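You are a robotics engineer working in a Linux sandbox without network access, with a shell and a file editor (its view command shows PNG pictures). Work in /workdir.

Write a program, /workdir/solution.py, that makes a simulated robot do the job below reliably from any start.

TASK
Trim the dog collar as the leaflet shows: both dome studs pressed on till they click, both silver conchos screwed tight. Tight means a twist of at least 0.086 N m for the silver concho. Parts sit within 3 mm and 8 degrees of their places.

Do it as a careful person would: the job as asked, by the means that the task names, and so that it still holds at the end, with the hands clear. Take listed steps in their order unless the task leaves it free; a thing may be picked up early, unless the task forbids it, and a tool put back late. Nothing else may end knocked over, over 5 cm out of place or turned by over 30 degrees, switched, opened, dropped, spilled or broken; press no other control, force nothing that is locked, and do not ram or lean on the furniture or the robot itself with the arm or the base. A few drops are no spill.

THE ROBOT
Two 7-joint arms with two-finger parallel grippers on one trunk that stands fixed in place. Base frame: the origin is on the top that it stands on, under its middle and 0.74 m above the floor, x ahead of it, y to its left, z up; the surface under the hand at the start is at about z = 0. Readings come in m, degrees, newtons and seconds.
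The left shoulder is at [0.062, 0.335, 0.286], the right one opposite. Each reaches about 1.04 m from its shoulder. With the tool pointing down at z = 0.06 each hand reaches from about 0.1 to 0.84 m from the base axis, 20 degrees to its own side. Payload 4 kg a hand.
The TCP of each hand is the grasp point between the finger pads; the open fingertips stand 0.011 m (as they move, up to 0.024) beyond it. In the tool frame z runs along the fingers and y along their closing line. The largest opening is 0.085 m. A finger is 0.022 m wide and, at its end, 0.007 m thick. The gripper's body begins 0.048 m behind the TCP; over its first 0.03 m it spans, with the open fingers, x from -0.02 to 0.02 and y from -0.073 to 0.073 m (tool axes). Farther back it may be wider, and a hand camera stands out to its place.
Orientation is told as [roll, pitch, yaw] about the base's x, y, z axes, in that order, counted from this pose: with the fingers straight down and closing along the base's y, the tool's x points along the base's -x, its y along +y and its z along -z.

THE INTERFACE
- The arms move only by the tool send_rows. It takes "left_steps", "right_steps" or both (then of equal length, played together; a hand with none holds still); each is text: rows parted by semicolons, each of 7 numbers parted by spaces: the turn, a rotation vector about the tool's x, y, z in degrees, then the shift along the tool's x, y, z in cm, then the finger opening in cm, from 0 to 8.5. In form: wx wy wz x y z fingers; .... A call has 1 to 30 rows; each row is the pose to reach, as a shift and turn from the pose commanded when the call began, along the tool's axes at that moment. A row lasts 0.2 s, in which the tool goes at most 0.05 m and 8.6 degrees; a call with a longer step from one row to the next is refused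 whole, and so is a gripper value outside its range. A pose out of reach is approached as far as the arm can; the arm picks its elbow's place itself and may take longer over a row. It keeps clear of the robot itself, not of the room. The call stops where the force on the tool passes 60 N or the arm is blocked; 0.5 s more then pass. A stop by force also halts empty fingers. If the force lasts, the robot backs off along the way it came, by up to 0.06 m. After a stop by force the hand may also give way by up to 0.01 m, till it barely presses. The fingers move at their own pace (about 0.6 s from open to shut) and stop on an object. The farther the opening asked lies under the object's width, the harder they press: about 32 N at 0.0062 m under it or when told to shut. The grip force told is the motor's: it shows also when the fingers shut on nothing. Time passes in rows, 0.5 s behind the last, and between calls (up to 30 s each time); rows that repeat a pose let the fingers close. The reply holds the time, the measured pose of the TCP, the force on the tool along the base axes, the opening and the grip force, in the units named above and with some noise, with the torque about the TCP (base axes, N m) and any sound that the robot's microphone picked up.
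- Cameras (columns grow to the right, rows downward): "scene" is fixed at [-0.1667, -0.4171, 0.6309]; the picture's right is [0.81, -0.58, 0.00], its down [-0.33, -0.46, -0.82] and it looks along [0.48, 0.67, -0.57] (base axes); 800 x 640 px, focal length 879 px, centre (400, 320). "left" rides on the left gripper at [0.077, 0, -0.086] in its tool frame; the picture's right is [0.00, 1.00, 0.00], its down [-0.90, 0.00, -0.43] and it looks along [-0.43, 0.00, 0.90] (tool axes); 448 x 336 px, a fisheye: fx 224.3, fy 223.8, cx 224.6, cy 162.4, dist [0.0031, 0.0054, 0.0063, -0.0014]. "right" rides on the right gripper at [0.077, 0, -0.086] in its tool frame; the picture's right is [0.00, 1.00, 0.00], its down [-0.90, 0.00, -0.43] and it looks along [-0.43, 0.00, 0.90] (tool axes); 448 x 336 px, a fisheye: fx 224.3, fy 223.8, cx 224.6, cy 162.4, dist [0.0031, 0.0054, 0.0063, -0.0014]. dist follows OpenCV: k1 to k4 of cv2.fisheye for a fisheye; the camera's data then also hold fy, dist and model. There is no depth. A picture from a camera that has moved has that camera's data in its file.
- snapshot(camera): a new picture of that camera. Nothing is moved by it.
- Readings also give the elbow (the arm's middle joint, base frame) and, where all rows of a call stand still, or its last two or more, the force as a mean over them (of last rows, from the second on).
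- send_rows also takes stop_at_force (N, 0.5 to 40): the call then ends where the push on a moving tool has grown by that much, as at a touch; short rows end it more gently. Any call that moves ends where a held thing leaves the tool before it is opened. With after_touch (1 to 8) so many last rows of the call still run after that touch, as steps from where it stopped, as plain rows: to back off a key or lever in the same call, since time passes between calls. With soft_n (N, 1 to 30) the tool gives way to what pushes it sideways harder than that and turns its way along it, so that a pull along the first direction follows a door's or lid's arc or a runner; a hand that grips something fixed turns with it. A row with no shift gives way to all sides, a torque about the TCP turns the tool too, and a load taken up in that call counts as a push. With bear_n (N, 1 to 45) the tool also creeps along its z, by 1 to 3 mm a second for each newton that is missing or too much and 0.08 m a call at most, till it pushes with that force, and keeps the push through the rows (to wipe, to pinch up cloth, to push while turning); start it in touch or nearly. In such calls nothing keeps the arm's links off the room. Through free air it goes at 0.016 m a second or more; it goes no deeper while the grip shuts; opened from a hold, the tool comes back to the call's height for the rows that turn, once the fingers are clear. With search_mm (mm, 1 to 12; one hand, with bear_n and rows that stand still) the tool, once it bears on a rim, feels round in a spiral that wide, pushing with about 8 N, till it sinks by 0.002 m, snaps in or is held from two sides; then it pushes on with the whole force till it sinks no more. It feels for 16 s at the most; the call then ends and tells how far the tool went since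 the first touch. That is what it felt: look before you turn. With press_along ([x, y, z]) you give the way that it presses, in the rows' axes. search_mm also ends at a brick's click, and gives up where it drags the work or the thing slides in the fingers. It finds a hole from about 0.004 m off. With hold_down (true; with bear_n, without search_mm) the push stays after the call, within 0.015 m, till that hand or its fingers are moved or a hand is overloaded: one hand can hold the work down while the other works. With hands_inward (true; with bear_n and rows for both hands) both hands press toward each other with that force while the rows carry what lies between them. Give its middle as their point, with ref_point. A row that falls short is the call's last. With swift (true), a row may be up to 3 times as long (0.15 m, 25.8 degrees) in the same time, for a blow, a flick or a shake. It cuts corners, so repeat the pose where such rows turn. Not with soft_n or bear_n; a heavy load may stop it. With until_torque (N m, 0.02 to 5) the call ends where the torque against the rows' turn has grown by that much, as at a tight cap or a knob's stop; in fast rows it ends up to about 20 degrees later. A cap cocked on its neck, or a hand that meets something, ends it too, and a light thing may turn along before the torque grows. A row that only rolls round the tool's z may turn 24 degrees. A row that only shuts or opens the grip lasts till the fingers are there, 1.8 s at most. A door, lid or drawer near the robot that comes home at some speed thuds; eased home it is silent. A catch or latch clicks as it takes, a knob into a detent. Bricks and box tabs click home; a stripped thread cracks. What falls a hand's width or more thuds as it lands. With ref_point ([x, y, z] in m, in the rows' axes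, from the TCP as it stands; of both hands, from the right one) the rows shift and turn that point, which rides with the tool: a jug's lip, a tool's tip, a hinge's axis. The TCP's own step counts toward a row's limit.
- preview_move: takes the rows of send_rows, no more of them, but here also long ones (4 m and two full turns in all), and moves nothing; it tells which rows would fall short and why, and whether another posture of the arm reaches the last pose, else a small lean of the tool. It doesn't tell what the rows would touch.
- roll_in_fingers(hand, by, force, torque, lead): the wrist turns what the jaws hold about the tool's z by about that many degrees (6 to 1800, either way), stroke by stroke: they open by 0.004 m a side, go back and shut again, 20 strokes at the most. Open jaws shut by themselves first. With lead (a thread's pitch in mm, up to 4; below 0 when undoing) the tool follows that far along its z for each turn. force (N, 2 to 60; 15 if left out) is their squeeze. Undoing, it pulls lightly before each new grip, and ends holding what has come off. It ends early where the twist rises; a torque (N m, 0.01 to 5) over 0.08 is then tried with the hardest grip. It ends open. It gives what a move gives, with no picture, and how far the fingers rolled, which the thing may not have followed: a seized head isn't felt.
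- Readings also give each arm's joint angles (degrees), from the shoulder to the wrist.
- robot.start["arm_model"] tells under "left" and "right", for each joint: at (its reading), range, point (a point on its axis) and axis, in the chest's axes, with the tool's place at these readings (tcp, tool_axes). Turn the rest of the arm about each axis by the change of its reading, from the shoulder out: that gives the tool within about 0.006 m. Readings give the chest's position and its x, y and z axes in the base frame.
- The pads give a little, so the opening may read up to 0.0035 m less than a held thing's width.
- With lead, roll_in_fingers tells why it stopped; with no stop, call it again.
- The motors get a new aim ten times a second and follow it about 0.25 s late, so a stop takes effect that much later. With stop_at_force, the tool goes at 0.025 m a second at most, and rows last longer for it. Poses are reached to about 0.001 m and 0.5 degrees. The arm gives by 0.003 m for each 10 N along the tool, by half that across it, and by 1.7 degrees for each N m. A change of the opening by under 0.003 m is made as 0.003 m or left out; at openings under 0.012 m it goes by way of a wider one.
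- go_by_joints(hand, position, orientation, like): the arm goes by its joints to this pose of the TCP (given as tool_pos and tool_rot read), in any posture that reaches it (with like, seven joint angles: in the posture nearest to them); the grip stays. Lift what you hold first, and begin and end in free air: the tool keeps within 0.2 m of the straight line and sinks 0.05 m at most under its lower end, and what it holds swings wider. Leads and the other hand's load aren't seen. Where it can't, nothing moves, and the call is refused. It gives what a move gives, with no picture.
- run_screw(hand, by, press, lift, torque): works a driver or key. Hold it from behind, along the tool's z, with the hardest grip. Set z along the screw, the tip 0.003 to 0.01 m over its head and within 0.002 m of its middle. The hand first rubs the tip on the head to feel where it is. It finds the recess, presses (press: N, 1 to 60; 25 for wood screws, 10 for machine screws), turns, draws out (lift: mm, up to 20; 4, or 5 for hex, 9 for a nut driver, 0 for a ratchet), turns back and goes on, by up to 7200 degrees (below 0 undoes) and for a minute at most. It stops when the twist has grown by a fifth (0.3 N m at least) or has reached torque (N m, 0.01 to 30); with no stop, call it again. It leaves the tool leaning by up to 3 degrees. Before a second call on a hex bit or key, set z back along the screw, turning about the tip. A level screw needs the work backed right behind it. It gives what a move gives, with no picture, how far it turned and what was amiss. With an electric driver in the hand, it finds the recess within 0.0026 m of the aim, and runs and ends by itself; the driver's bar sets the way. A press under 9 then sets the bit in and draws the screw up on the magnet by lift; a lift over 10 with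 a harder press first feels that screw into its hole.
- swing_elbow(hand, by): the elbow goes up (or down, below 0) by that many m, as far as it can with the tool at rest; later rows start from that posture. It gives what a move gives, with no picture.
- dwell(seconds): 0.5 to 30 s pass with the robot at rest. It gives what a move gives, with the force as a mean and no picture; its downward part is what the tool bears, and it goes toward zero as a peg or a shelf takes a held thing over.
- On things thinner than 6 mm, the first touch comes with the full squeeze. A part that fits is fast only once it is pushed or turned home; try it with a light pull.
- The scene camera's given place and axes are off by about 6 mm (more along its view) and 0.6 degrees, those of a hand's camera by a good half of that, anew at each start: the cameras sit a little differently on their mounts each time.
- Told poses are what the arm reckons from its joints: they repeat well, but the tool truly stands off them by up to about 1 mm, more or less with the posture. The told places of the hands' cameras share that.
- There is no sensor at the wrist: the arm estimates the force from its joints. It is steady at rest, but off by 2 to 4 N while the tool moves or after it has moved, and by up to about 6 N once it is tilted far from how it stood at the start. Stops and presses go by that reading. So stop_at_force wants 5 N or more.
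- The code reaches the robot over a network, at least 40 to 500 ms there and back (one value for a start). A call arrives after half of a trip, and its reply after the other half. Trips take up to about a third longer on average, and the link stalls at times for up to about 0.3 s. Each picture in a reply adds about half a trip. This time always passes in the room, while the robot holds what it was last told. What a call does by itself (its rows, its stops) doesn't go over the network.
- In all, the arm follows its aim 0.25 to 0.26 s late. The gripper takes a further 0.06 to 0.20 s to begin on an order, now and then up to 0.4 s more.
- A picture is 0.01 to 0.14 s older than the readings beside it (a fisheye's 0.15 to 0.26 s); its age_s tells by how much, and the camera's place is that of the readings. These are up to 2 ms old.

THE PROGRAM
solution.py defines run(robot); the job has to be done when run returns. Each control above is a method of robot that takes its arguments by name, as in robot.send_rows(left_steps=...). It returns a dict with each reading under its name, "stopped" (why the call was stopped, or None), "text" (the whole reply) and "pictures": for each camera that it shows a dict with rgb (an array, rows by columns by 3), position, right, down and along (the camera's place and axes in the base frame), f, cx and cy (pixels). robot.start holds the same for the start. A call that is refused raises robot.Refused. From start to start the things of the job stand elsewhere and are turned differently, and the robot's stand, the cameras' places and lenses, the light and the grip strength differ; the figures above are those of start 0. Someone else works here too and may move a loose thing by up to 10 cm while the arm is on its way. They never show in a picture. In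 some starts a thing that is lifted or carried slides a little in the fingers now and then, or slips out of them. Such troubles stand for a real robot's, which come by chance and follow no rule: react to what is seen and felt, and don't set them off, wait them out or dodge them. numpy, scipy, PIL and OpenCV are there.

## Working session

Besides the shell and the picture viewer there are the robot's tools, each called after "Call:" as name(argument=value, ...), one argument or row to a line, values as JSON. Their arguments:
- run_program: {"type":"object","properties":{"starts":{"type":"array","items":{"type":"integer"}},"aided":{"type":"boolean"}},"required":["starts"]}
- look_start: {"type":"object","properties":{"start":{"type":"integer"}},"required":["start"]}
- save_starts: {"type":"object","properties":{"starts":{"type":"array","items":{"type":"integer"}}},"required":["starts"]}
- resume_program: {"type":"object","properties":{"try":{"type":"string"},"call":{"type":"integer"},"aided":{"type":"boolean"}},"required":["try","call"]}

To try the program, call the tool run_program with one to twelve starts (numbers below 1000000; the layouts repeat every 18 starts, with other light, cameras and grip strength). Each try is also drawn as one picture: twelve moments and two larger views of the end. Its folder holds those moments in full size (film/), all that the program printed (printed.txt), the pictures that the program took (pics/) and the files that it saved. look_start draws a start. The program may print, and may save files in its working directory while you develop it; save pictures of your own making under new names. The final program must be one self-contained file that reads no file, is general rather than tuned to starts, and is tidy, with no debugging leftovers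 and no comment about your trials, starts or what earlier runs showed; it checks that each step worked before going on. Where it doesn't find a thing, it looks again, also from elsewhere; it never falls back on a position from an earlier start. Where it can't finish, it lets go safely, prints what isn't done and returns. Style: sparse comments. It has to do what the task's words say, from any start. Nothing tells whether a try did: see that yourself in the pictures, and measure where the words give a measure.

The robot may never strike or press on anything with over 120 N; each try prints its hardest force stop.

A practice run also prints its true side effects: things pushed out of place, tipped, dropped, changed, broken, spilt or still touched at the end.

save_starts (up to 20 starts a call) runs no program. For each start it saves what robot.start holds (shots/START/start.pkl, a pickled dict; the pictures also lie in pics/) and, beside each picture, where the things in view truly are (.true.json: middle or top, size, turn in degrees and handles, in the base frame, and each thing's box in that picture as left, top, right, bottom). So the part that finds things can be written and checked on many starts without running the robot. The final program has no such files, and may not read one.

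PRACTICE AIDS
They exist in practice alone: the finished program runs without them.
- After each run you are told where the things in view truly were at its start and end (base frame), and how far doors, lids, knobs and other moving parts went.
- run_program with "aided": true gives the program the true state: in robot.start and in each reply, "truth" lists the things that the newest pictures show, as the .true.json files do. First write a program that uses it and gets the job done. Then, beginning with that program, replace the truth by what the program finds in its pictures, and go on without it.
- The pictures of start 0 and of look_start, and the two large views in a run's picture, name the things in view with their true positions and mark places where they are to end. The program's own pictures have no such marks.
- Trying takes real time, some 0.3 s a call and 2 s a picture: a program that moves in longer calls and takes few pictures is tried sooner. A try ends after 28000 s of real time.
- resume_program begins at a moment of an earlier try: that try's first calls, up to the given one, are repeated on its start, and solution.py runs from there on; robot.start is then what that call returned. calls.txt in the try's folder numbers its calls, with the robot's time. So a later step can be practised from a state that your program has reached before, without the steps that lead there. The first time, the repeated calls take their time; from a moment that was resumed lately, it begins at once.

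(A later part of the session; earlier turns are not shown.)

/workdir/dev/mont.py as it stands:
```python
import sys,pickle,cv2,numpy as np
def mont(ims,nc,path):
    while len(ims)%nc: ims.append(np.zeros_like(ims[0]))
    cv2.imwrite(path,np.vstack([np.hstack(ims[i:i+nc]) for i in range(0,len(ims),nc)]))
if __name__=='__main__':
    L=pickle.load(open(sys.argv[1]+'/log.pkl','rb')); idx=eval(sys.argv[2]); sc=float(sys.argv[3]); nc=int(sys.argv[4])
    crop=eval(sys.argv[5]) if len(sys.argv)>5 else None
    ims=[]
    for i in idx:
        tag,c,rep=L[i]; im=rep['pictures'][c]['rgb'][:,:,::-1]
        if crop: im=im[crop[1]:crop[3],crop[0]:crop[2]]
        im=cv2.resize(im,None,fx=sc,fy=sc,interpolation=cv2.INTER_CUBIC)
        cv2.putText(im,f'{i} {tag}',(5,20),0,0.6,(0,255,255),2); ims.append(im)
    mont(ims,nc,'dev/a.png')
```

View /workdir/dev/a.png

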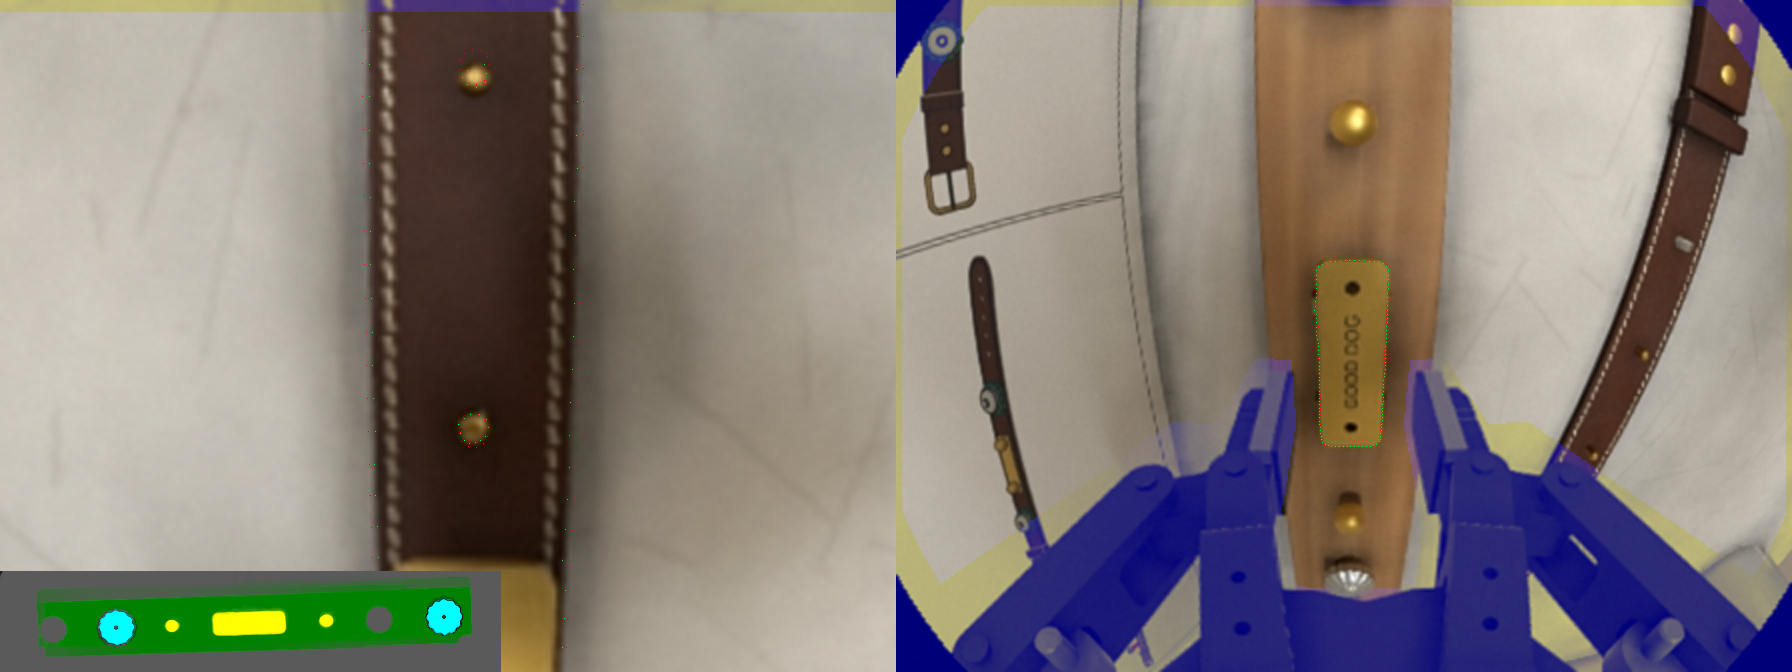

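```bash
cd /workdir && ls && cat build.sh && wc -l src/* && cat src/a_motion.py
```

```text
build.sh
dev
pics
runs
shots
solution.py
src
start0
#!/bin/bash
cd /workdir
if [ "$1" = final ]; then cat src/a_motion.py src/b_vision.py src/c_job.py | grep -v '#D$' > solution.py
else cat src/a_motion.py src/b_vision.py src/c_job.py src/dbg.py > solution.py; fi
python3 -c "import ast;ast.parse(open('solution.py').read())" && (python3 -m pyflakes solution.py 2>/dev/null; true)
  162 src/a_motion.py
  290 src/b_vision.py
  330 src/c_job.py
   41 src/dbg.py
   33 src/t_collect.py
   27 src/t_x.py
  883 total
"""Trim the dog collar: brass plate, two dome studs, two rosettes, two conchos."""
from dataclasses import dataclass

import cv2
import numpy as np
from scipy.optimize import least_squares
from scipy.spatial.transform import Rotation

MM = 1e-3
UP = np.array([0.0, 0.0, 1.0])
CAMERA_IN_TOOL = np.array([0.077, 0.0, -0.086])
WRIST = 0.31
STIFFNESS = 2200.0


class Trouble(Exception):
    """A step did not work."""


def heading(deg):
    return np.array([np.cos(np.radians(deg)), np.sin(np.radians(deg)), 0.0])


def wrap(deg):
    return (deg + 180.0) % 360.0 - 180.0


def at(xy, z):
    return np.array([xy[0], xy[1], z], float)


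def tool_axes(yaw, lean=0.0, roll=0.0):
    """A positive lean points the fingers toward the camera's side."""
    turn = Rotation.from_euler("xyz", [roll, lean, yaw], degrees=True)
    return turn.as_matrix() * [-1.0, 1.0, -1.0]


def finger_reach(width):
    """How far the fingertips stand beyond the TCP at this opening."""
    return 0.011 + 0.05715 * (np.sqrt(1 - (width / 0.1143 - 0.094) ** 2) - 0.759)


class Arm:
    """One arm; keeps an estimate of the pose last commanded."""

    def __init__(self, robot, side):
        self.robot, self.side = robot, side
        start = robot.start
        model = start["arm_model"][side]
        chest = np.array(start["chest axes"]).T
        self.shoulder = chest @ model["point"][1] + start["chest position"]
        self.sense = -np.sign(np.dot(model["axis"][6], model["tool_axes"][2]))
        self.mount = np.zeros(6)
        self.heard = []
        self.read(start)
        self.aim, self.aim_axes = self.pos, self.axes
        self.opening = min(self.width, 0.085)

    def read(self, reply):
        get = lambda key: reply[f"{self.side}_{key}"]
        roll, self.lean, self.yaw = get("tool_rot")
        self.pos, self.axes = np.array(get("tool_pos")), tool_axes(self.yaw, self.lean, roll)
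        self.force, self.torque = np.array(get("force")), np.array(get("torque"))
        self.width, self.grip = get("gripper_width"), get("grip_force")
        self.joints = np.array(get("joint angles"))
        self.stopped = reply["stopped"]
        self.heard += [line for line in reply["text"].split("\n") if line.startswith("heard")]

    def azimuth(self, point):
        d = np.asarray(point)[:2] - self.shoulder[:2]
        return np.degrees(np.arctan2(d[1], d[0]))

    def wrist_turn(self, pos, yaw, lean=0.0):
        """The wrist's turn from the middle of its range, with the elbow up."""
        return wrap(180.0 + yaw - self.azimuth(pos - WRIST * tool_axes(yaw, lean)[:, 2]))

    def play(self, poses, **options):
        """Send (position, axes, opening) poses as one call."""
        rows = []
        for pos, axes, opening in poses:
            turn = Rotation.from_matrix(self.aim_axes.T @ axes).as_rotvec(degrees=True)
            shift = self.aim_axes.T @ (pos - self.aim) * 100
            rows.append(" ".join(f"{v:.4f}" for v in (*turn, *shift, opening * 100)))
        self.read(self.robot.send_rows(**{self.side + "_steps": "; ".join(rows)}, **options))
        self.aim, self.aim_axes, self.opening = poses[-1]
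        if self.stopped:
            self.aim, self.aim_axes = self.pos, self.axes

    def trust_reading(self, gain):
        """In free air the arm stands where it was told to, but for some scatter."""
        turn = Rotation.from_matrix(self.axes @ self.aim_axes.T).as_rotvec()
        if np.linalg.norm(self.pos - self.aim) > 3 * MM or np.linalg.norm(turn) > 0.03:
            gain = 1.0
        self.aim = self.aim + gain * (self.pos - self.aim)
        self.aim_axes = Rotation.from_rotvec(gain * turn).as_matrix() @ self.aim_axes

    def go(self, pos, yaw=None, lean=None, opening=None, step=0.03, gain=0.5):
        """Straight move through free air, turning the way round that the wrist allows."""
        pos = np.asarray(pos, float)
        lean0, yaw0 = Rotation.from_matrix(self.aim_axes * [-1, 1, -1]).as_euler("xyz", True)[1:]
        yaw, lean = yaw0 if yaw is None else yaw, lean0 if lean is None else lean
        opening = self.opening if opening is None else opening
        swing = self.wrist_turn(pos, yaw, lean) - self.sense * self.joints[6]
        turn = swing + wrap(yaw - yaw0 - swing)
        origin = self.aim
        count = int(max(np.linalg.norm(pos - origin) / step, np.hypot(turn, lean - lean0) / 7.5)) + 1
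        path = [(origin + f * (pos - origin), tool_axes(yaw0 + f * turn, lean0 + f * (lean - lean0)), opening)
                for f in np.arange(1, count + 1) / count]
        path.append(path[-1])
        for part in np.array_split(np.arange(len(path)), (len(path) + 21) // 22):
            self.play([path[i] for i in part])
            if self.stopped:
                break
        self.trust_reading(gain)
        if self.stopped or np.linalg.norm(self.pos - pos) > 6 * MM:
            raise Trouble(f"the {self.side} arm fell short ({self.stopped or 'out of reach'})")

    def settle(self, pos, yaw, lean, within=0.3 * MM):
        """Come down on a point until the reading agrees; coming one way keeps joint friction alike."""
        self.go(pos + 4 * MM * UP, yaw, lean)
        aim, axes = pos.copy(), tool_axes(yaw, lean)
        for attempt in range(9):
            self.play([(aim + z * MM * UP, axes, self.opening) for z in (6, 6, 4, 2, 0, 0)])
            if self.stopped:
                raise Trouble(self.stopped)
            miss = self.pos - pos
            if np.linalg.norm(miss[:2]) < within * (1 + attempt / 8):
                break
            aim -= 0.6 * miss
        self.aim = self.pos

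    def lower(self, depth, step=1.5 * MM, **options):
        """Go straight down and tell by how much the hand was held up."""
        origin, start = self.aim, self.pos[2]
        levels = np.linspace(0, depth, min(int(abs(depth) / step) + 2, 28))[1:]
        self.play([(origin - z * UP, self.aim_axes, self.opening) for z in (*levels, depth)], **options)
        return depth - (start - self.pos[2])

    def bear(self, force):
        self.play([(self.aim, self.aim_axes, self.opening)] * 8, bear_n=force,
                  press_along=[float(v) for v in -self.aim_axes[2]])
        self.aim = self.pos - force / STIFFNESS * UP

    def rise(self, height):
        self.lower(self.aim[2] - height, step=6 * MM)
        self.trust_reading(0.5)

    def fingers(self, opening):
        self.play([(self.aim, self.aim_axes, opening)] * 2)

    def look(self):
        picture = self.robot.snapshot(camera=self.side)["pictures"][self.side]
        return View(picture, self)

    def park(self):
        """Fold the arm away, high above the bench."""
        self.go(self.pos + 0.12 * UP, self.yaw - 60 * self.sense * np.sign(self.joints[6]), step=0.04)
        place = [0.52, float(self.shoulder[1]), 0.72]
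        self.read(self.robot.go_by_joints(hand=self.side, position=place, orientation=[0, 60, 180]))
        self.aim, self.aim_axes = self.pos, self.axes
```

```bash
cd /workdir && cat src/b_vision.py
```

```text
def soft(x, edge, width):
    return np.clip((x - edge) / width + 0.5, 0.0, 1.0)


def placed(points, pose):
    """Points of a thing that lies at pose = (x, y, z, yaw)."""
    c, s, _ = heading(pose[3])
    return np.asarray(points) @ np.array([[c, s, 0], [-s, c, 0], [0, 0, 1]]) + pose[:3]


def sample(image, uv):
    uv = uv.astype(np.float32)
    return cv2.remap(image, uv[..., 0], uv[..., 1], cv2.INTER_LINEAR)


class View:
    """A picture of a hand's fisheye camera."""

    def __init__(self, picture, arm):
        self.told_place = np.array(picture["position"], float)
        u, _, vt = np.linalg.svd(np.array([picture[k] for k in ("right", "down", "along")], float).T)
        self.told_axes = u @ vt
        self.focal = np.array([picture["f"], picture["fy"]])
        self.centre = np.array([picture["cx"], picture["cy"]])
        self.dist = np.array(picture["dist"])
        self.tool_pos, self.tool_axes = arm.pos, arm.axes
        self.correct(arm.mount)
        rgb = cv2.GaussianBlur(np.asarray(picture["rgb"], np.float32), (0, 0), 0.6)
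        self.clear = self.unhidden(rgb.shape, arm.width)
        tone = np.log(rgb + 8.0)
        seen = tone[self.clear > 0]
        self.tone = tone - np.median(seen[seen[:, 2] >= np.median(seen[:, 2])], axis=0)

    def correct(self, mount):
        self.place = self.told_place + self.told_axes @ mount[:3]
        self.axes = self.told_axes @ Rotation.from_rotvec(mount[3:]).as_matrix()

    def project(self, points):
        q = (np.asarray(points) - self.place) @ self.axes
        r = np.hypot(q[..., 0], q[..., 1]) + 1e-12
        t = np.arctan2(r, q[..., 2])
        k, t2 = self.dist, t * t
        bent = t * (1 + t2 * (k[0] + t2 * (k[1] + t2 * (k[2] + t2 * k[3]))))
        return q[..., :2] * (bent / r)[..., None] * self.focal + self.centre

    def unhidden(self, shape, width):
        """Mask of the pixels that neither the gripper nor the lens rim covers."""
        mask = np.zeros(shape[:2], np.uint8)
        cv2.circle(mask, tuple(int(c) for c in self.centre), int(1.07 * self.focal[0]), 1, -1)
        mask[:3], mask[:, :3], mask[:, -3:] = 0, 0, 0
        w, tip = width / 2, finger_reach(width)
        pad = [(0.012, w, w + 0.010, tip + MM), (0.012, w, w + 0.016, tip - 0.040)]
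        link = [(0.014, w + 0.002, w + 0.024, tip - 0.033), (0.014, 0.008, 0.08, -0.075)]
        body = [(0.016, 0.0, 0.02, -0.052), (0.016, 0.0, 0.02, -0.085)]
        for piece in (pad, link, body):
            for side in (-1, 1):
                corners = [(a, side * y, z) for x, y0, y1, z in piece for a in (-x, x) for y in (y0, y1)]
                uv = self.project(np.array(corners) @ self.tool_axes.T + self.tool_pos)
                cv2.fillConvexPoly(mask, cv2.convexHull(np.round(uv).astype(np.int32)), 0)
        return mask.astype(np.float32)

    def plan(self, grid):
        """Colour classes at these points of the room."""
        uv = self.project(grid)
        tone, seen = sample(self.tone, uv), sample(self.clear, uv) > 0.99
        light = tone.mean(-1)
        red, yellow = tone[..., 0] - tone[..., 1], tone[..., 1] - tone[..., 2]
        golden = soft(yellow - 1.2 * red, 0.24, 0.16) * soft(yellow, 0.33, 0.15) * soft(red, -0.1, 0.1)
        leather = soft(red - yellow, 0.08, 0.08) * soft(red, 0.13, 0.08) * soft(-light, 0.3, 0.3)
        classes = dict(
            seen=np.ones_like(light), brass=golden, leather=leather, teal=soft(-red, 0.3, 0.2),
            wood=soft(red + yellow, 0.28, 0.15) * soft(red, 0.11, 0.08) * (1 - golden) * (1 - leather),
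            grey=soft(-np.hypot(red, yellow), -0.22, 0.12) * soft(light, -1.2, 0.3))
        return {name: (layer * seen).astype(np.float32) for name, layer in classes.items()}

    def outline(self, corners):
        """Points on the silhouette of a convex solid and their outward normals in the picture."""
        rays = corners - self.place
        flat = (rays[:, :2] / -rays[:, 2:]).astype(np.float32)
        hull = cv2.convexHull(flat, clockwise=False, returnPoints=False)[:, 0]
        ring, flat = corners[np.r_[hull, hull[0]]], flat[np.r_[hull, hull[0]]]
        run = np.r_[0, np.cumsum(np.linalg.norm(np.diff(flat, axis=0), axis=1))]
        count = int(np.clip(run[-1] * self.focal[0] / 2.5, 12, 160))
        marks = (np.arange(count) + 0.5) / count * run[-1]
        along = lambda s: np.stack([np.interp(s, run, c, period=run[-1]) for c in ring.T], -1)
        tangent = self.project(along(marks + 0.002)) - self.project(along(marks - 0.002))
        tangent /= np.linalg.norm(tangent, axis=1, keepdims=True) + 1e-9
        return along(marks), tangent[:, ::-1] * [-1, 1]

    def contrast(self, uv, normals, sign):
        """Strength of an edge across the normals; sign +1 for a bright inside, -1 dark, 0 any."""
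        step = sample(self.tone, uv - 0.8 * normals) - sample(self.tone, uv + 0.8 * normals)
        strength = sign * step.mean(-1) if sign else np.linalg.norm(step, axis=-1) / 1.5
        return strength * (sample(self.clear, uv) > 0.99)

    def edges(self, points, normals, sign, search):
        """Shift an outline by up to search pixels to where it fits; then find each point's edge."""
        uv = self.project(points)
        if search:
            span = np.arange(-search, search + 0.1, 1.0)
            shifts = np.stack(np.meshgrid(span, span), -1).reshape(-1, 2)
            shifts = shifts[np.linalg.norm(shifts, axis=1) <= search + 0.5]
            strength = self.contrast(uv + shifts[:, None], normals, sign)
            score = np.sqrt(np.clip(strength, 0, 0.6) + 0.01).mean(1)
            uv = uv + shifts[np.argmax(score - 0.01 * (shifts ** 2).sum(1) / search ** 2)]
        steps = np.arange(-2.5, 2.6, 0.5)
        strength = self.contrast(uv[:, None] + steps[:, None] * normals[:, None], normals[:, None], sign)
        peak = np.argmax(strength * np.exp(-steps ** 2 / 12), axis=1).clip(1, len(steps) - 2)
        rows = np.arange(len(uv))
        a, b, c = (strength[rows, peak + k] for k in (-1, 0, 1))
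        fine = (0.5 * (a - c) / np.minimum(a - 2 * b + c, -1e-6)).clip(-1, 1)
        good = (b > 0.05) & (abs(peak - 5) < 4) & (a != 0) & (c != 0)
        return uv + (steps[peak] + 0.5 * fine)[:, None] * normals, good, sample(self.clear, uv[None])[0] > 0.99


def turned(profile, x=0.0):
    """A solid of revolution from (radius, height) pairs in mm."""
    return np.array([r * heading(a) + [x, 0, z] for r, z in profile for a in range(0, 360, 10)]) * MM


def slab(x0, x1, half, z0, z1, round_=0.5):
    """A box with rounded corners, in mm."""
    rim = [heading(a) * round_ + [x1 - round_ if abs(a) < 90 else x0 + round_, np.sign(a) * (half - round_), 0]
           for a in np.arange(-175, 180, 10)]
    return np.array([p + z * UP for p in rim for z in (z0, z1)]) * MM


@dataclass(eq=False)
class Kind:
    """A sort of part; lengths in mm, heights from its foot."""
    name: str
    colour: str
    solid: np.ndarray
    size: tuple
    width: float
    tips: float
    seat: float
    post_top: float


STRAP_TOP, BOARD_TOP, PEDESTAL_TOP = 4.3, 8.0, 17.0
BRASS_POST, STEEL_POST = 27.0, 76.0
PLATE = Kind("plate", "brass", slab(-36, 36, 11, 0, 2.4, 3.5), (72, 22), 22.0, -1.8, 4.6, 12.0)
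STUD = Kind("stud", "brass", turned([(6.3, 0), (6.3, 5.5), (5.4, 7.8), (3.2, 9.4), (0.5, 10)]),
            (11, 11), 13.0, 0.7, 7.0, 12.0)
ROSETTE = Kind("rosette", "teal", turned([(17.2, 0), (17.2, 4)]), (29, 29), 36.0, -2.2, 4.5, 13.0)
CONCHO = Kind("concho", "grey", turned([(12.7, 0), (12.7, 4.5), (3.5, 11)]), (21, 21), 23.0, 1.2, 8.5, 13.0)

BARE_COLLAR = {"strap": (slab(-183, 209, 16, 0, STRAP_TOP, 15), -1)}
BARE_COLLAR.update({("rivet", x): (turned([(4.3, 9.0)], x), 1) for x in (-167, -149)})
BARE_COLLAR.update({("post", x): (turned([(2, STRAP_TOP), (2, 11.3), (1.2, 12.3)], x), 1)
                    for x in (-STEEL_POST, -BRASS_POST, BRASS_POST, STEEL_POST)})
BOARD = {"board": (slab(-222.5, 222.5, 30, 0, BOARD_TOP), 0)}
BOARD_PLACES = np.array([-192.5, -127.5, -74.5, 2.5, 79.5, 135.5, 197.5]) * MM
COLLAR_STENCIL = [("leather", -183, 209, 14, 2.0), ("leather", -210, 235, 27, -1.0),
                  ("leather", -183, 209, 20, 1.0), ("seen", -183, 209, 14, -0.5)]
BOARD_STENCIL = [("wood", -222, 222, 28, 2.0), ("wood", -245, 245, 46, -1.0),
                 ("wood", -226, 226, 34, 1.0), ("seen", -222, 222, 28, -0.5)]


class Fit:
    """Edge points of a thing's solids in one picture, and the pose that explains them."""

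    def __init__(self, view, solids, pose):
        self.view, self.solids, self.pose = view, solids, np.array(pose, float)

    def observe(self, search, names=None):
        self.support, self.found = {}, []
        for name, (corners, sign) in self.solids.items():
            if names and name not in names:
                continue
            points, normals = self.view.outline(placed(corners, self.pose))
            uv, good, seen = self.view.edges(points, normals, sign, search)
            if seen.sum() < 8 or seen.mean() < 0.2:
                continue
            self.support[name] = good.sum() / seen.sum()
            if good.sum() >= max(7, 0.4 * seen.sum()):
                local = placed(points - self.pose[:3], [0, 0, 0, -self.pose[3]])
                closed = max(0.0, 1 - 2.5 * np.linalg.norm(normals[good].mean(0)))
                self.found.append((local[good], normals[good], uv[good], closed))
        return self

    def misses(self, pose):
        """Pixel errors; blur makes a shape look larger or smaller, so that part is left out."""
        errors = [np.zeros(1)]
        for local, normals, uv, closed in self.found:
            error = ((self.view.project(placed(local, pose)) - uv) * normals).sum(1)
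            errors.append((error - closed * error.mean()) * min(1.0, np.sqrt(40 / len(error))))
        return np.concatenate(errors)

    def refine(self, searches, spread, names=None):
        """Observe and solve in turn; spread is how far x, y, z and yaw may be off."""
        for search in searches:
            start = self.observe(search, names).pose
            cost = lambda x: np.r_[self.misses(start + x * spread), 0.5 * x]
            self.pose = start + spread * least_squares(cost, np.zeros(4), loss="soft_l1", f_scale=0.5).x
        return self

    def quality(self):
        return np.mean(list(self.support.values())) if self.support else 0.0


def fit_collar(view, solids, pose, height=0.5 * MM):
    fit = Fit(view, solids, pose).refine((8, 2), [3 * MM, 3 * MM, height / 3, 2.0], ["strap"])
    return fit.refine((8, 2, 0), [3 * MM, 3 * MM, height, 1.0])


def fit_part(view, kind, pose, search=6):
    fit = Fit(view, {"body": (kind.solid, 0)}, pose)
    return fit.refine((search, 2, 0), [10 * MM, 10 * MM, 0.0, 5.0 * (kind is PLATE)])


def floor_grid(middle, half, z, pixel):
    x, y = (np.arange(-round(h / pixel), round(h / pixel) + 1) * pixel for h in half)
    x, y = np.meshgrid(x + middle[0], y + middle[1], indexing="ij")
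    return np.stack([x, y, np.full_like(x, z)], -1)


def merged(views, grid):
    """Colour classes from several pictures, the steepest view weighing most."""
    total, weights = {}, 1e-12
    for view in views:
        layers = view.plan(grid)
        rays = grid - view.place
        weight = layers["seen"] * (rays[..., 2] ** 2 / (rays ** 2).sum(-1)) ** 6
        weights = weights + weight
        for name, layer in layers.items():
            total[name] = total.get(name, 0) + weight * layer
    return {name: (layer / weights).astype(np.float32) for name, layer in total.items()}


def scan(layers, grid, stencil, yaws, allowed=True):
    """(score, pose) where a stencil of (class, x0, x1, half width, weight) boxes in mm fits best."""
    pixel = grid[1, 0, 0] - grid[0, 0, 0]
    size = max(np.hypot(max(-x0, x1), half) for _, x0, x1, half, _ in stencil) * MM
    cells = floor_grid((0, 0), (size, size), 0.0, pixel)
    _, x0, x1, half, weight = stencil[0]
    ideal = weight * (x1 - x0) * 2 * half * (MM / pixel) ** 2
    best = (-np.inf, None)
    for yaw in yaws:
        u, v = cells @ heading(yaw), abs(cells @ heading(yaw + 90))
        kernels = {}
        for name, x0, x1, half, weight in stencil:
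            box = soft(u, x0 * MM, pixel) * soft(-u, -x1 * MM, pixel) * soft(-v, -half * MM, pixel)
            kernels[name] = kernels.get(name, 0) + weight * box
        score = sum(cv2.filter2D(layers[name], -1, k, borderType=cv2.BORDER_CONSTANT)
                    for name, k in kernels.items()) / ideal * allowed
        cell = np.unravel_index(np.argmax(score), score.shape)
        if score[cell] > best[0]:
            best = (score[cell], np.r_[grid[cell], yaw])
    return best


def find_bar(views, stencil, z):
    """A long thing anywhere on the bench; its yaw lies between -180 and 0."""
    middle, yaws = (0.3, 0.15), np.arange(-180, 0, 4)
    for half, pixel in (((0.35, 0.65), 4 * MM), ((0.26, 0.26), 2 * MM)):
        grid = floor_grid(middle, half, z * MM, pixel)
        score, pose = scan(merged(views, grid), grid, stencil, yaws)
        middle, yaws = pose[:2], pose[3] + np.arange(-3, 3.1, 0.5)
    return score, pose * [1, 1, 0, 1]


def part_stencil(kind):
    a, b = np.array(kind.size) / 2
    inner, outer = (0.2 * b + 1, 0.6 * b + 5)
    return [(kind.colour, -a, a, b, 1.0), (kind.colour, -a - outer, a + outer, b + outer, -0.5),
            (kind.colour, -a - inner, a + inner, b + inner, 0.5)]


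def calibrate(views, things):
    """How the camera really sits on the hand, from (solids, pose) things seen from many sides."""
    spread = np.r_[[5 * MM] * 3, [0.007] * 3, [10 * MM, 10 * MM, 0.0, 2.0] * len(things)]
    poses = lambda x: (x * spread)[6:].reshape(-1, 4) + [pose for _, pose in things]
    x = np.zeros(len(spread))

    def cost(x):
        for view in views:
            view.correct((x * spread)[:6])
        now = poses(x)
        return np.concatenate([0.3 * x] + [fit.misses(now[k]) for k, fit in fits])

    for search in (12, 8, 3, 0):
        fits = [(k, Fit(view, things[k][0], pose).observe(search))
                for view in views for k, pose in enumerate(poses(x))]
        x = least_squares(cost, x, loss="soft_l1", f_scale=0.4, max_nfev=12).x
        error = np.median(abs(cost(x)))
    return (x * spread)[:6], poses(x), error
```

```bash
cd /workdir && cat src/c_job.py; cat src/dbg.py; cat dev/off.py; cat dev/vm.py
```

```text
LOOK_HEIGHT, CARRY_HEIGHT = 0.092, 0.060
ORDER = [(PLATE, 0.0), (STUD, BRASS_POST), (STUD, -BRASS_POST), (ROSETTE, STEEL_POST),
         (ROSETTE, -STEEL_POST), (CONCHO, STEEL_POST), (CONCHO, -STEEL_POST)]


@dataclass
class Hold:
    """A part in the fingers: the middle of its foot in the tool's axes."""
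    kind: Kind
    foot: np.ndarray
    lean: float
    reversed: bool = False


class Job:
    def __init__(self, robot):
        self.arm, self.idle = Arm(robot, "right"), Arm(robot, "left")
        self.collar = self.board = self.hold = None
        self.fitted, self.done, self.loose = [], [], []

    # Where the arm can work

    def reaches(self, pos, yaw, lean=0.0):
        arm = self.arm
        span = np.linalg.norm(pos - WRIST * tool_axes(yaw, lean)[:, 2] - arm.shoulder)
        camera = pos + tool_axes(yaw, lean) @ CAMERA_IN_TOOL
        room = [np.linalg.norm((p - self.idle.shoulder)[:2]) - need for p, need in ((pos, 0.132), (camera, 0.105))]
        room += [np.linalg.norm(p[:2]) - 0.12 for p in (pos, camera)]
        return 0.265 < span < 0.712 and min(room) > 0 and abs(arm.wrist_turn(pos, yaw, lean)) < 165

    def least_lean(self, place, yaw):
        """The smallest lean at which the hand reaches place(lean)."""
        for lean in sorted(range(-24, 37, 2), key=abs):
            if self.reaches(place(lean), yaw, lean):
                return float(lean)
        raise Trouble("that place is out of reach")

    def look_down_on(self, point, yaw, height, lean=None, opening=None):
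        """A picture with the camera straight over a point."""
        place = lambda lean: at(point - tool_axes(yaw, lean) @ CAMERA_IN_TOOL, height)
        lean = self.least_lean(place, yaw) if lean is None else lean
        self.arm.go(place(lean), yaw, lean, opening)
        return self.arm.look()

    def on_collar(self, x, z=0.0):
        return placed([x * MM, 0.0, z * MM], self.collar)

    def along_collar(self):
        """The yaw that lays the hand along the collar, camera to the left."""
        return self.collar[3] % 180 - 180

    def collar_solids(self):
        solids = dict(BARE_COLLAR)
        for kind, x in self.fitted:
            for post in (-BRASS_POST, BRASS_POST) if kind is PLATE else (x,):
                solids.pop(("post", post), None)
            if kind in (PLATE, ROSETTE):
                solids[kind.name, x] = (kind.solid + [x * MM, 0, kind.seat * MM], 0)
        return solids

    # Finding things

    def survey(self):
        """Find the collar and the board from high up, trying further places if need be."""
        arm, views = self.arm, []
        self.arm.robot.tag = "survey"  #D
        for x, y in ((0.27, 0.0), (0.29, 0.24), (0.34, 0.12), (0.20, 0.10), (0.30, -0.12)):
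            try:
                arm.go([x, y, 0.21], -20.0, 0.0, step=0.04)
            except Trouble:
                continue
            views.append(arm.look())
            if len(views) < 2:
                continue
            (seen_collar, collar), (seen_board, board) = (
                find_bar(views, COLLAR_STENCIL, STRAP_TOP), find_bar(views, BOARD_STENCIL, BOARD_TOP))
            note("survey", seen_collar, collar, seen_board, board)  #D
            if seen_collar > 0.25 and seen_board > 0.3:
                self.collar, self.board = collar, board
                return views
        raise Trouble("the collar or the board is nowhere to be seen")

    def tell_ends_apart(self, views):
        turned_round = np.r_[self.on_collar(26.0), self.collar[3] + 180]
        fits = [[fit_collar(view, self.collar_solids(), pose, 4 * MM) for view in views]
                for pose in (self.collar, turned_round)]
        note("ends", [round(np.mean([f.quality() for f in fs]), 2) for fs in fits])  #D
        best = max(fits, key=lambda group: np.mean([fit.quality() for fit in group]))
        self.collar = np.median([fit.pose for fit in best], axis=0) * [1, 1, 0, 1]

    def get_bearings(self):
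        """Calibrate the hand's camera on the collar and the board, then list the parts."""
        arm = self.arm
        for _ in range(3):
            views = self.survey()
            self.arm.robot.tag = "cal"  #D
            middle = at(0.6 * self.collar + 0.4 * self.board, 0.0)
            middle[1] = min(middle[1], arm.shoulder[1] + 0.52)
            close = []
            for shift, yaw, z in ((0.09, -45, 0.12), (0.09, -130, 0.09), (0.0, -195, 0.12), (0.0, -90, 0.09),
                                  (-0.08, -150, 0.13), (-0.08, -215, 0.09), (-0.08, -60, 0.13), (0.0, -10, 0.09)):
                pos = middle + [0.0, shift, z]
                if self.reaches(pos, yaw):
                    arm.go(pos, yaw, 0.0, 0.06)
                    close.append(arm.look())
            self.tell_ends_apart(close)
            mount, (self.collar, self.board), error = calibrate(
                views + close, [(self.collar_solids(), self.collar), (BOARD, self.board)])
            agree = [fit_collar(view, self.collar_solids(), self.collar).pose - self.collar for view in close]
            agree += [Fit(view, BOARD, self.board).refine((12, 2), [0.02, 0.02, 0, 2]).pose - self.board
                      for view in views]
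            note("mount", mount[:3], np.degrees(mount[3:]) / 1e3, error, self.collar, self.board, np.abs(agree).max(0))  #D
            if len(close) >= 4 and error < 0.35 and np.abs(agree)[:, :2].max() < 4 * MM:
                arm.mount = mount
                return self.list_parts(views + close)
        raise Trouble("the camera could not be calibrated")

    def list_parts(self, views):
        self.loose = []
        for x in BOARD_PLACES:
            grid = floor_grid(placed([x, 0, 0], self.board), (0.06, 0.06), 0.021, MM)
            layers, near = merged(views, grid), self.within(grid, grid[60, 60], 0.012)
            scores = {kind: scan(layers, grid, part_stencil(kind), [self.board[3]], near)
                      for kind in (PLATE, STUD, ROSETTE, CONCHO)}
            kind = max(scores, key=lambda k: scores[k][0])
            note("place", x, kind.name, scores[kind][0])  #D
            if scores[kind][0] > 0.5:
                self.loose.append((kind, np.r_[at(scores[kind][1], PEDESTAL_TOP * MM), self.board[3]]))

    @staticmethod
    def within(grid, point, radius):
        return np.linalg.norm(grid[..., :2] - point[:2], axis=-1) < radius

    def measure_part(self, view, kind, guess, radius):
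        """The pose of a part near a guess, or None."""
        grid = floor_grid(guess, (radius + 0.06,) * 2, guess[2] + 3 * MM, MM)
        yaws = guess[3] + np.arange(-90, 90, 3) if kind is PLATE else [guess[3]]
        score, pose = scan(view.plan(grid), grid, part_stencil(kind), yaws, self.within(grid, guess, radius))
        fit = fit_part(view, kind, np.r_[at(pose, guess[2]), pose[3]])
        note("part", kind.name, score, fit.quality(), fit.pose, fit.pose - guess, tr(kind.name, fit.pose))  #D
        return fit.pose if score > 0.55 and fit.quality() > 0.7 else None

    def aim_at(self, x, view):
        """Update the collar's pose from a picture taken over the place x; False if it is not there."""
        solids = self.collar_solids()
        fit = fit_collar(view, solids, self.collar)
        near = [name for name in solids if name == "strap" or abs(name[1] - x) < 30]
        quality = fit.quality()
        fit.pose[2] = 0.0
        fit.refine((3, 0), [3 * MM, 3 * MM, 0.0, 1.0], near)
        note("aim", x, quality, fit.quality(), fit.pose - self.collar)  #D
        if quality < 0.6 or fit.quality() < 0.6 or len(fit.found) < len(near):
            return False
        self.collar = fit.pose
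        return True

    # Handling

    def choose(self, kind, x):
        """The loose part that lies on the same side as its place."""
        parts = [i for i, (k, _) in enumerate(self.loose) if k is kind]
        if not parts:
            raise Trouble(f"no {kind.name} is to be seen")
        side = np.sign(self.on_collar(x)[1] - self.collar[1])
        return self.loose.pop(max(parts, key=lambda i: side * self.loose[i][1][1]))[1]

    def pick(self, kind, x):
        arm, guess = self.arm, self.choose(kind, x)
        self.arm.robot.tag = "look " + kind.name  #D
        opening = (kind.width + 13) * MM
        yaw = self.board[3]
        arm.go(at(arm.pos, LOOK_HEIGHT))
        pose = self.measure_part(self.look_down_on(guess[:3], yaw, LOOK_HEIGHT, opening=opening), kind, guess, 0.02)
        if pose is None:
            raise Trouble(f"the {kind.name} is not where it was")
        reverse = False
        if kind is PLATE:
            yaw = pose[3]
            reverse = abs(wrap(self.collar[3] - yaw)) > 90 and self.reaches(at(pose, CARRY_HEIGHT), yaw + 180)
            if reverse:
                yaw += 180
                arm.go(at(pose, LOOK_HEIGHT) - 0.04 * heading(self.board[3] + 90), yaw, 0.0)
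        tips = at(pose, pose[2] + kind.tips * MM)
        place = lambda lean: tips - finger_reach(kind.width * MM) * tool_axes(yaw, lean)[:, 2]
        lean = self.least_lean(place, yaw)
        arm.go(place(lean) + 0.022 * UP, yaw, lean)
        self.arm.robot.tag = "hover " + kind.name  #D
        check = fit_part(arm.look(), kind, pose)
        note("hover", lean, check.quality(), check.pose - pose)  #D
        if check.quality() < 0.55 or np.linalg.norm(check.pose[:2] - pose[:2]) > 3 * MM:
            raise Trouble(f"the {kind.name} has been moved")
        arm.settle(place(lean) + 4 * MM * UP, yaw, lean, 0.4 * MM)
        arm.lower(arm.pos[2] - place(lean)[2])
        foot = arm.axes.T @ (pose[:3] - arm.pos) * [1, 0, 1]
        arm.fingers(0.0)
        note("grip", foot, arm.width, arm.grip, arm.pos - place(lean))  #D
        if abs(arm.width - kind.width * MM) > 4 * MM:
            raise Trouble(f"the {kind.name} is not in the fingers")
        self.hold = Hold(kind, foot, lean, reverse)
        arm.lower(-0.006)
        arm.rise(CARRY_HEIGHT)
        if reverse:
            arm.go(arm.aim - 0.04 * heading(self.board[3] + 90))

    def check_hold(self, view):
        arm, hold = self.arm, self.hold
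        if arm.width < (hold.kind.width - 4) * MM:
            raise Trouble(f"the {hold.kind.name} has slipped out")
        pose = np.r_[arm.pos + arm.axes @ hold.foot, arm.yaw]
        fit = fit_part(view, hold.kind, pose)
        note("held", fit.quality(), arm.axes.T @ (fit.pose - pose)[:3], (fit.pose - pose)[3], tr(hold.kind.name, pose, arm))  #D

    def bring_over(self, x):
        """Hold the part just over its post."""
        arm, hold = self.arm, self.hold
        self.arm.robot.tag = "aim " + hold.kind.name  #D
        view = self.look_down_on(self.on_collar(x), self.along_collar(), CARRY_HEIGHT, hold.lean)
        self.check_hold(view)
        if not self.aim_at(x, view):
            raise Trouble("the collar is not where it was")
        yaw = self.along_collar()
        goal = self.on_collar(x, hold.kind.post_top + 3) - tool_axes(yaw, hold.lean) @ hold.foot
        arm.go(at(goal, CARRY_HEIGHT), yaw, hold.lean)
        arm.go(goal + 6 * MM * UP)
        self.arm.robot.tag = "over " + hold.kind.name  #D
        view = arm.look()
        self.check_hold(view)
        note("over", fit_collar(view, self.collar_solids(), self.collar).pose - self.collar)  #D
        arm.settle(goal, yaw, hold.lean)
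        note("settled", arm.pos - goal, arm.yaw - yaw)  #D
        return goal

    def foot_height(self):
        return (self.arm.pos + self.arm.axes @ self.hold.foot)[2] / MM

    def let_go(self, margin=8.0):
        self.arm.fingers((self.hold.kind.width + margin) * MM)
        self.hold = None
        self.arm.rise(CARRY_HEIGHT)

    def thread_on(self, goal):
        """Slip a plate or a rosette over its posts, feeling round if it meets them."""
        arm, kind = self.arm, self.hold.kind
        yaw, lean = self.along_collar(), self.hold.lean
        tries = [np.zeros(3)] + [r * MM * heading(yaw + a) for r in (0.9, 1.8) for a in (0, 180, 90, 270)]
        for offset in tries:
            if offset.any():
                arm.lower(-7 * MM)
                arm.settle(goal + offset, yaw, lean)
            held_up = arm.lower(self.foot_height() * MM - (kind.post_top - 4) * MM)
            note("thread", offset, held_up, self.foot_height(), arm.force / 1e3)  #D
            if held_up < 1.3 * MM:
                lowest = max(kind.seat + 1, STRAP_TOP + 1 - kind.tips + 11 * abs(np.sin(np.radians(lean))))
                arm.lower(max(0.0, self.foot_height() - lowest) * MM)
                return self.let_go(6.0)
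        raise Trouble(f"the {kind.name} does not go over the post")

    def press_until_click(self):
        arm = self.arm
        for force in (14, 26, 36, 45):
            if arm.heard:
                break
            arm.bear(force)
            note("bear", force, arm.pos, arm.force / 1e3, arm.heard)  #D
        return bool(arm.heard)

    def press_on(self):
        arm = self.arm
        arm.heard.clear()
        held_up = arm.lower((self.foot_height() - STUD.seat + 1) * MM)
        note("stud", held_up, self.foot_height(), arm.force / 1e3, arm.heard)  #D
        if self.foot_height() > STUD.post_top - 1.8:
            raise Trouble("the stud does not go over the post")
        clicked = self.press_until_click()
        arm.bear(2)
        self.let_go()
        if not clicked:
            raise Trouble("the stud did not click")

    def start_thread(self):
        arm = self.arm
        held_up = arm.lower((self.foot_height() - CONCHO.post_top + 3.5) * MM)
        note("concho", held_up, self.foot_height(), arm.force / 1e3, arm.heard)  #D
        self.screw(self.along_collar())

    def screw(self, yaw):
        arm = self.arm
        top = arm.pos.copy()
        first = arm.aim_axes
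        for stroke in range(19):
            down = top - (2.5 + 0.7 * stroke / 3) * MM * UP
            rows = [(down, tool_axes(yaw - a), 0.0) for a in (0, 20, 40, 60, 80, 100, 120, 120)]
            arm.play(rows, until_torque=0.15)
            note("stroke", stroke, arm.pos, arm.yaw, arm.force / 1e3, arm.torque / 1e3, arm.width, arm.stopped, arm.heard, arm.joints[2], tr("concho", arm.pos))  #D
            up = down + 2.5 * MM * UP
            rows = [(up, arm.aim_axes, 0.0), (up, arm.aim_axes, 0.032)]
            here = arm.yaw
            rows += [(up, tool_axes(here + f * wrap(yaw - here)), 0.032) for f in np.arange(1, 7) / 6]
            arm.play(rows + [rows[-1], (up, rows[-1][1], 0.0)])
        self.let_go()

    def fit(self, kind, x):
        self.pick(kind, x)
        goal = self.bring_over(x)
        if kind is STUD:
            self.press_on()
        elif kind is CONCHO:
            self.start_thread()
        else:
            self.thread_on(goal)
        self.fitted.append((kind, x))
        note("fitted", kind.name, x, tr(kind.name, self.on_collar(x)), self.arm.joints / 1e3)  #D

    def work(self):
        self.idle.park()
        self.get_bearings()
        for kind, x in ORDER:
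            self.fit(kind, x)
        self.arm.go(at(self.arm.pos, 0.2))


def run(robot):
    robot = Spy(robot); ROBOT.append(robot)  #D
    job = Job(robot)
    try:
        job.work()
    except (Trouble, robot.Refused) as trouble:
        print("Not done:", trouble)
    finally:  #D
        dump()  #D

# ---- development logging ----
import pickle as _pk, time as _time
LOG=[]; CALLS=[]; TRUTH={}
class Spy:
    def __init__(s,r): s.r=r; s.start=r.start; s.Refused=r.Refused; s.n=0; s.tag=''; s.truth=r.start.get('truth'); s.t=0
    def __getattr__(s,name):
        f=getattr(s.r,name)
        def g(**kw):
            rep=f(**kw); s.n+=1
            if 'truth' in rep: s.truth=rep['truth']
            if rep.get('time_s'): s.t=rep['time_s']
            CALLS.append((s.n,name,s.tag,kw,{k:v for k,v in rep.items() if k!='pictures'}))
            return rep
        return g
_look=Arm.look
def _l(self):
    pic=self.robot.snapshot(camera=self.side)["pictures"][self.side]
    LOG.append(dict(tag=self.robot.tag,n=self.robot.n,pic=pic,pos=self.pos,axes=self.axes,width=self.width,mount=self.mount.copy(),truth=self.robot.truth,side=self.side))
    return View(pic,self)
Arm.look=_l
def dump():
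    _pk.dump(LOG,open('views.pkl','wb')); _pk.dump(CALLS,open('calls.pkl','wb'))
ROBOT=[]
def _f(v):
    if isinstance(v,np.ndarray):
        w=v*1e3
        if len(v)==4: w[3]=v[3]
        return '['+' '.join(f'{x:.2f}'.rstrip('0').rstrip('.') if abs(x)<10 else f'{x:.1f}' for x in w)+']'
    if isinstance(v,(float,np.floating)): return f'{v:.4f}' if abs(v)<.1 else f'{v:.2f}'
    return str(v)
_NOTES=open('notes.txt','w')
def note(*a):
    r=ROBOT[0]; print(f'#{r.n} v{len(LOG)-1} t{r.t:.0f}',*[_f(v) for v in a],file=_NOTES,flush=True)
def tr(name,p,arm=None):
    T=[t for t in ROBOT[0].truth or [] if t['name'].endswith(name)]
    if not T: return ''
    t=min(T,key=lambda t:np.linalg.norm(np.array(t['centre'][:2])-p[:2]))
    d=np.array([*t['centre'][:2],t['foot_top_z'][0]])-p[:3]*[1,1,arm is not None]
    if arm: d=arm.axes.T@d
    return f"TRUE{_f(d)} y{t['yaw']:.0f} tilt{t['tilt']}"
import sys,pickle,types,time
sys.path.insert(0,'/workdir/dev')
from mont import mont
exec(open('/workdir/src/a_motion.py').read()); exec(open('/workdir/src/b_vision.py').read())
np.set_printoptions(precision=2,suppress=True,linewidth=170)
def views(run,mount=None):
    L=pickle.load(open(f'/workdir/runs/{run}/views.pkl','rb')); out=[]
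    for l in L:
        v=View(l['pic'],types.SimpleNamespace(pos=l['pos'],axes=l['axes'],width=l['width'],mount=l['mount'] if mount is None else mount)); v.tag=l['tag']; v.truth=l['truth']; v.rgb=l['pic']['rgb']; v.n=l['n']; out.append(v)
    return out
def draw(fit,sc=2):
    v=fit.view; im=cv2.resize(v.rgb[:,:,::-1],None,fx=sc,fy=sc,interpolation=cv2.INTER_CUBIC)
    m=cv2.resize(v.clear,None,fx=sc,fy=sc,interpolation=cv2.INTER_NEAREST); im[m<.5,0]=120
    for name,(c,s) in fit.solids.items():
        P,_=v.outline(placed(c,fit.pose))
        for p in v.project(P): cv2.circle(im,tuple(np.round((p+.5)*sc-.5).astype(int)),0,(0,0,255),-1)
    for l,n,uv,_ in fit.found:
        for p in uv: cv2.circle(im,tuple(np.round((p+.5)*sc-.5).astype(int)),0,(0,255,0),-1)
    return im
def mm(p): return np.r_[np.array(p[:3])*1e3,p[3:]]
import sys,pickle,cv2,numpy as np
sys.path.insert(0,'/workdir/dev')
from mont import mont
if __name__=='__main__':
    ims=[]
    sc=float(sys.argv[3]); nc=int(sys.argv[4]); crop=eval(sys.argv[5]) if len(sys.argv)>5 else None
    for r in sys.argv[1].split(','):
        L=pickle.load(open(f'/workdir/runs/{r}/views.pkl','rb'))
        sel=eval(sys.argv[2],{'L':L,'n':len(L)})
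        for i in sel:
            im=L[i]['pic']['rgb'][:,:,::-1]
            if crop: im=im[crop[1]:crop[3],crop[0]:crop[2]]
            im=cv2.resize(im,None,fx=sc,fy=sc,interpolation=cv2.INTER_CUBIC if sc>=1 else cv2.INTER_AREA)
            cv2.putText(im,f"{i} {L[i]['tag']}",(3,14),0,0.45,(0,255,255),1); ims.append(im)
    mont(ims,nc,'/workdir/dev/a.png')
```

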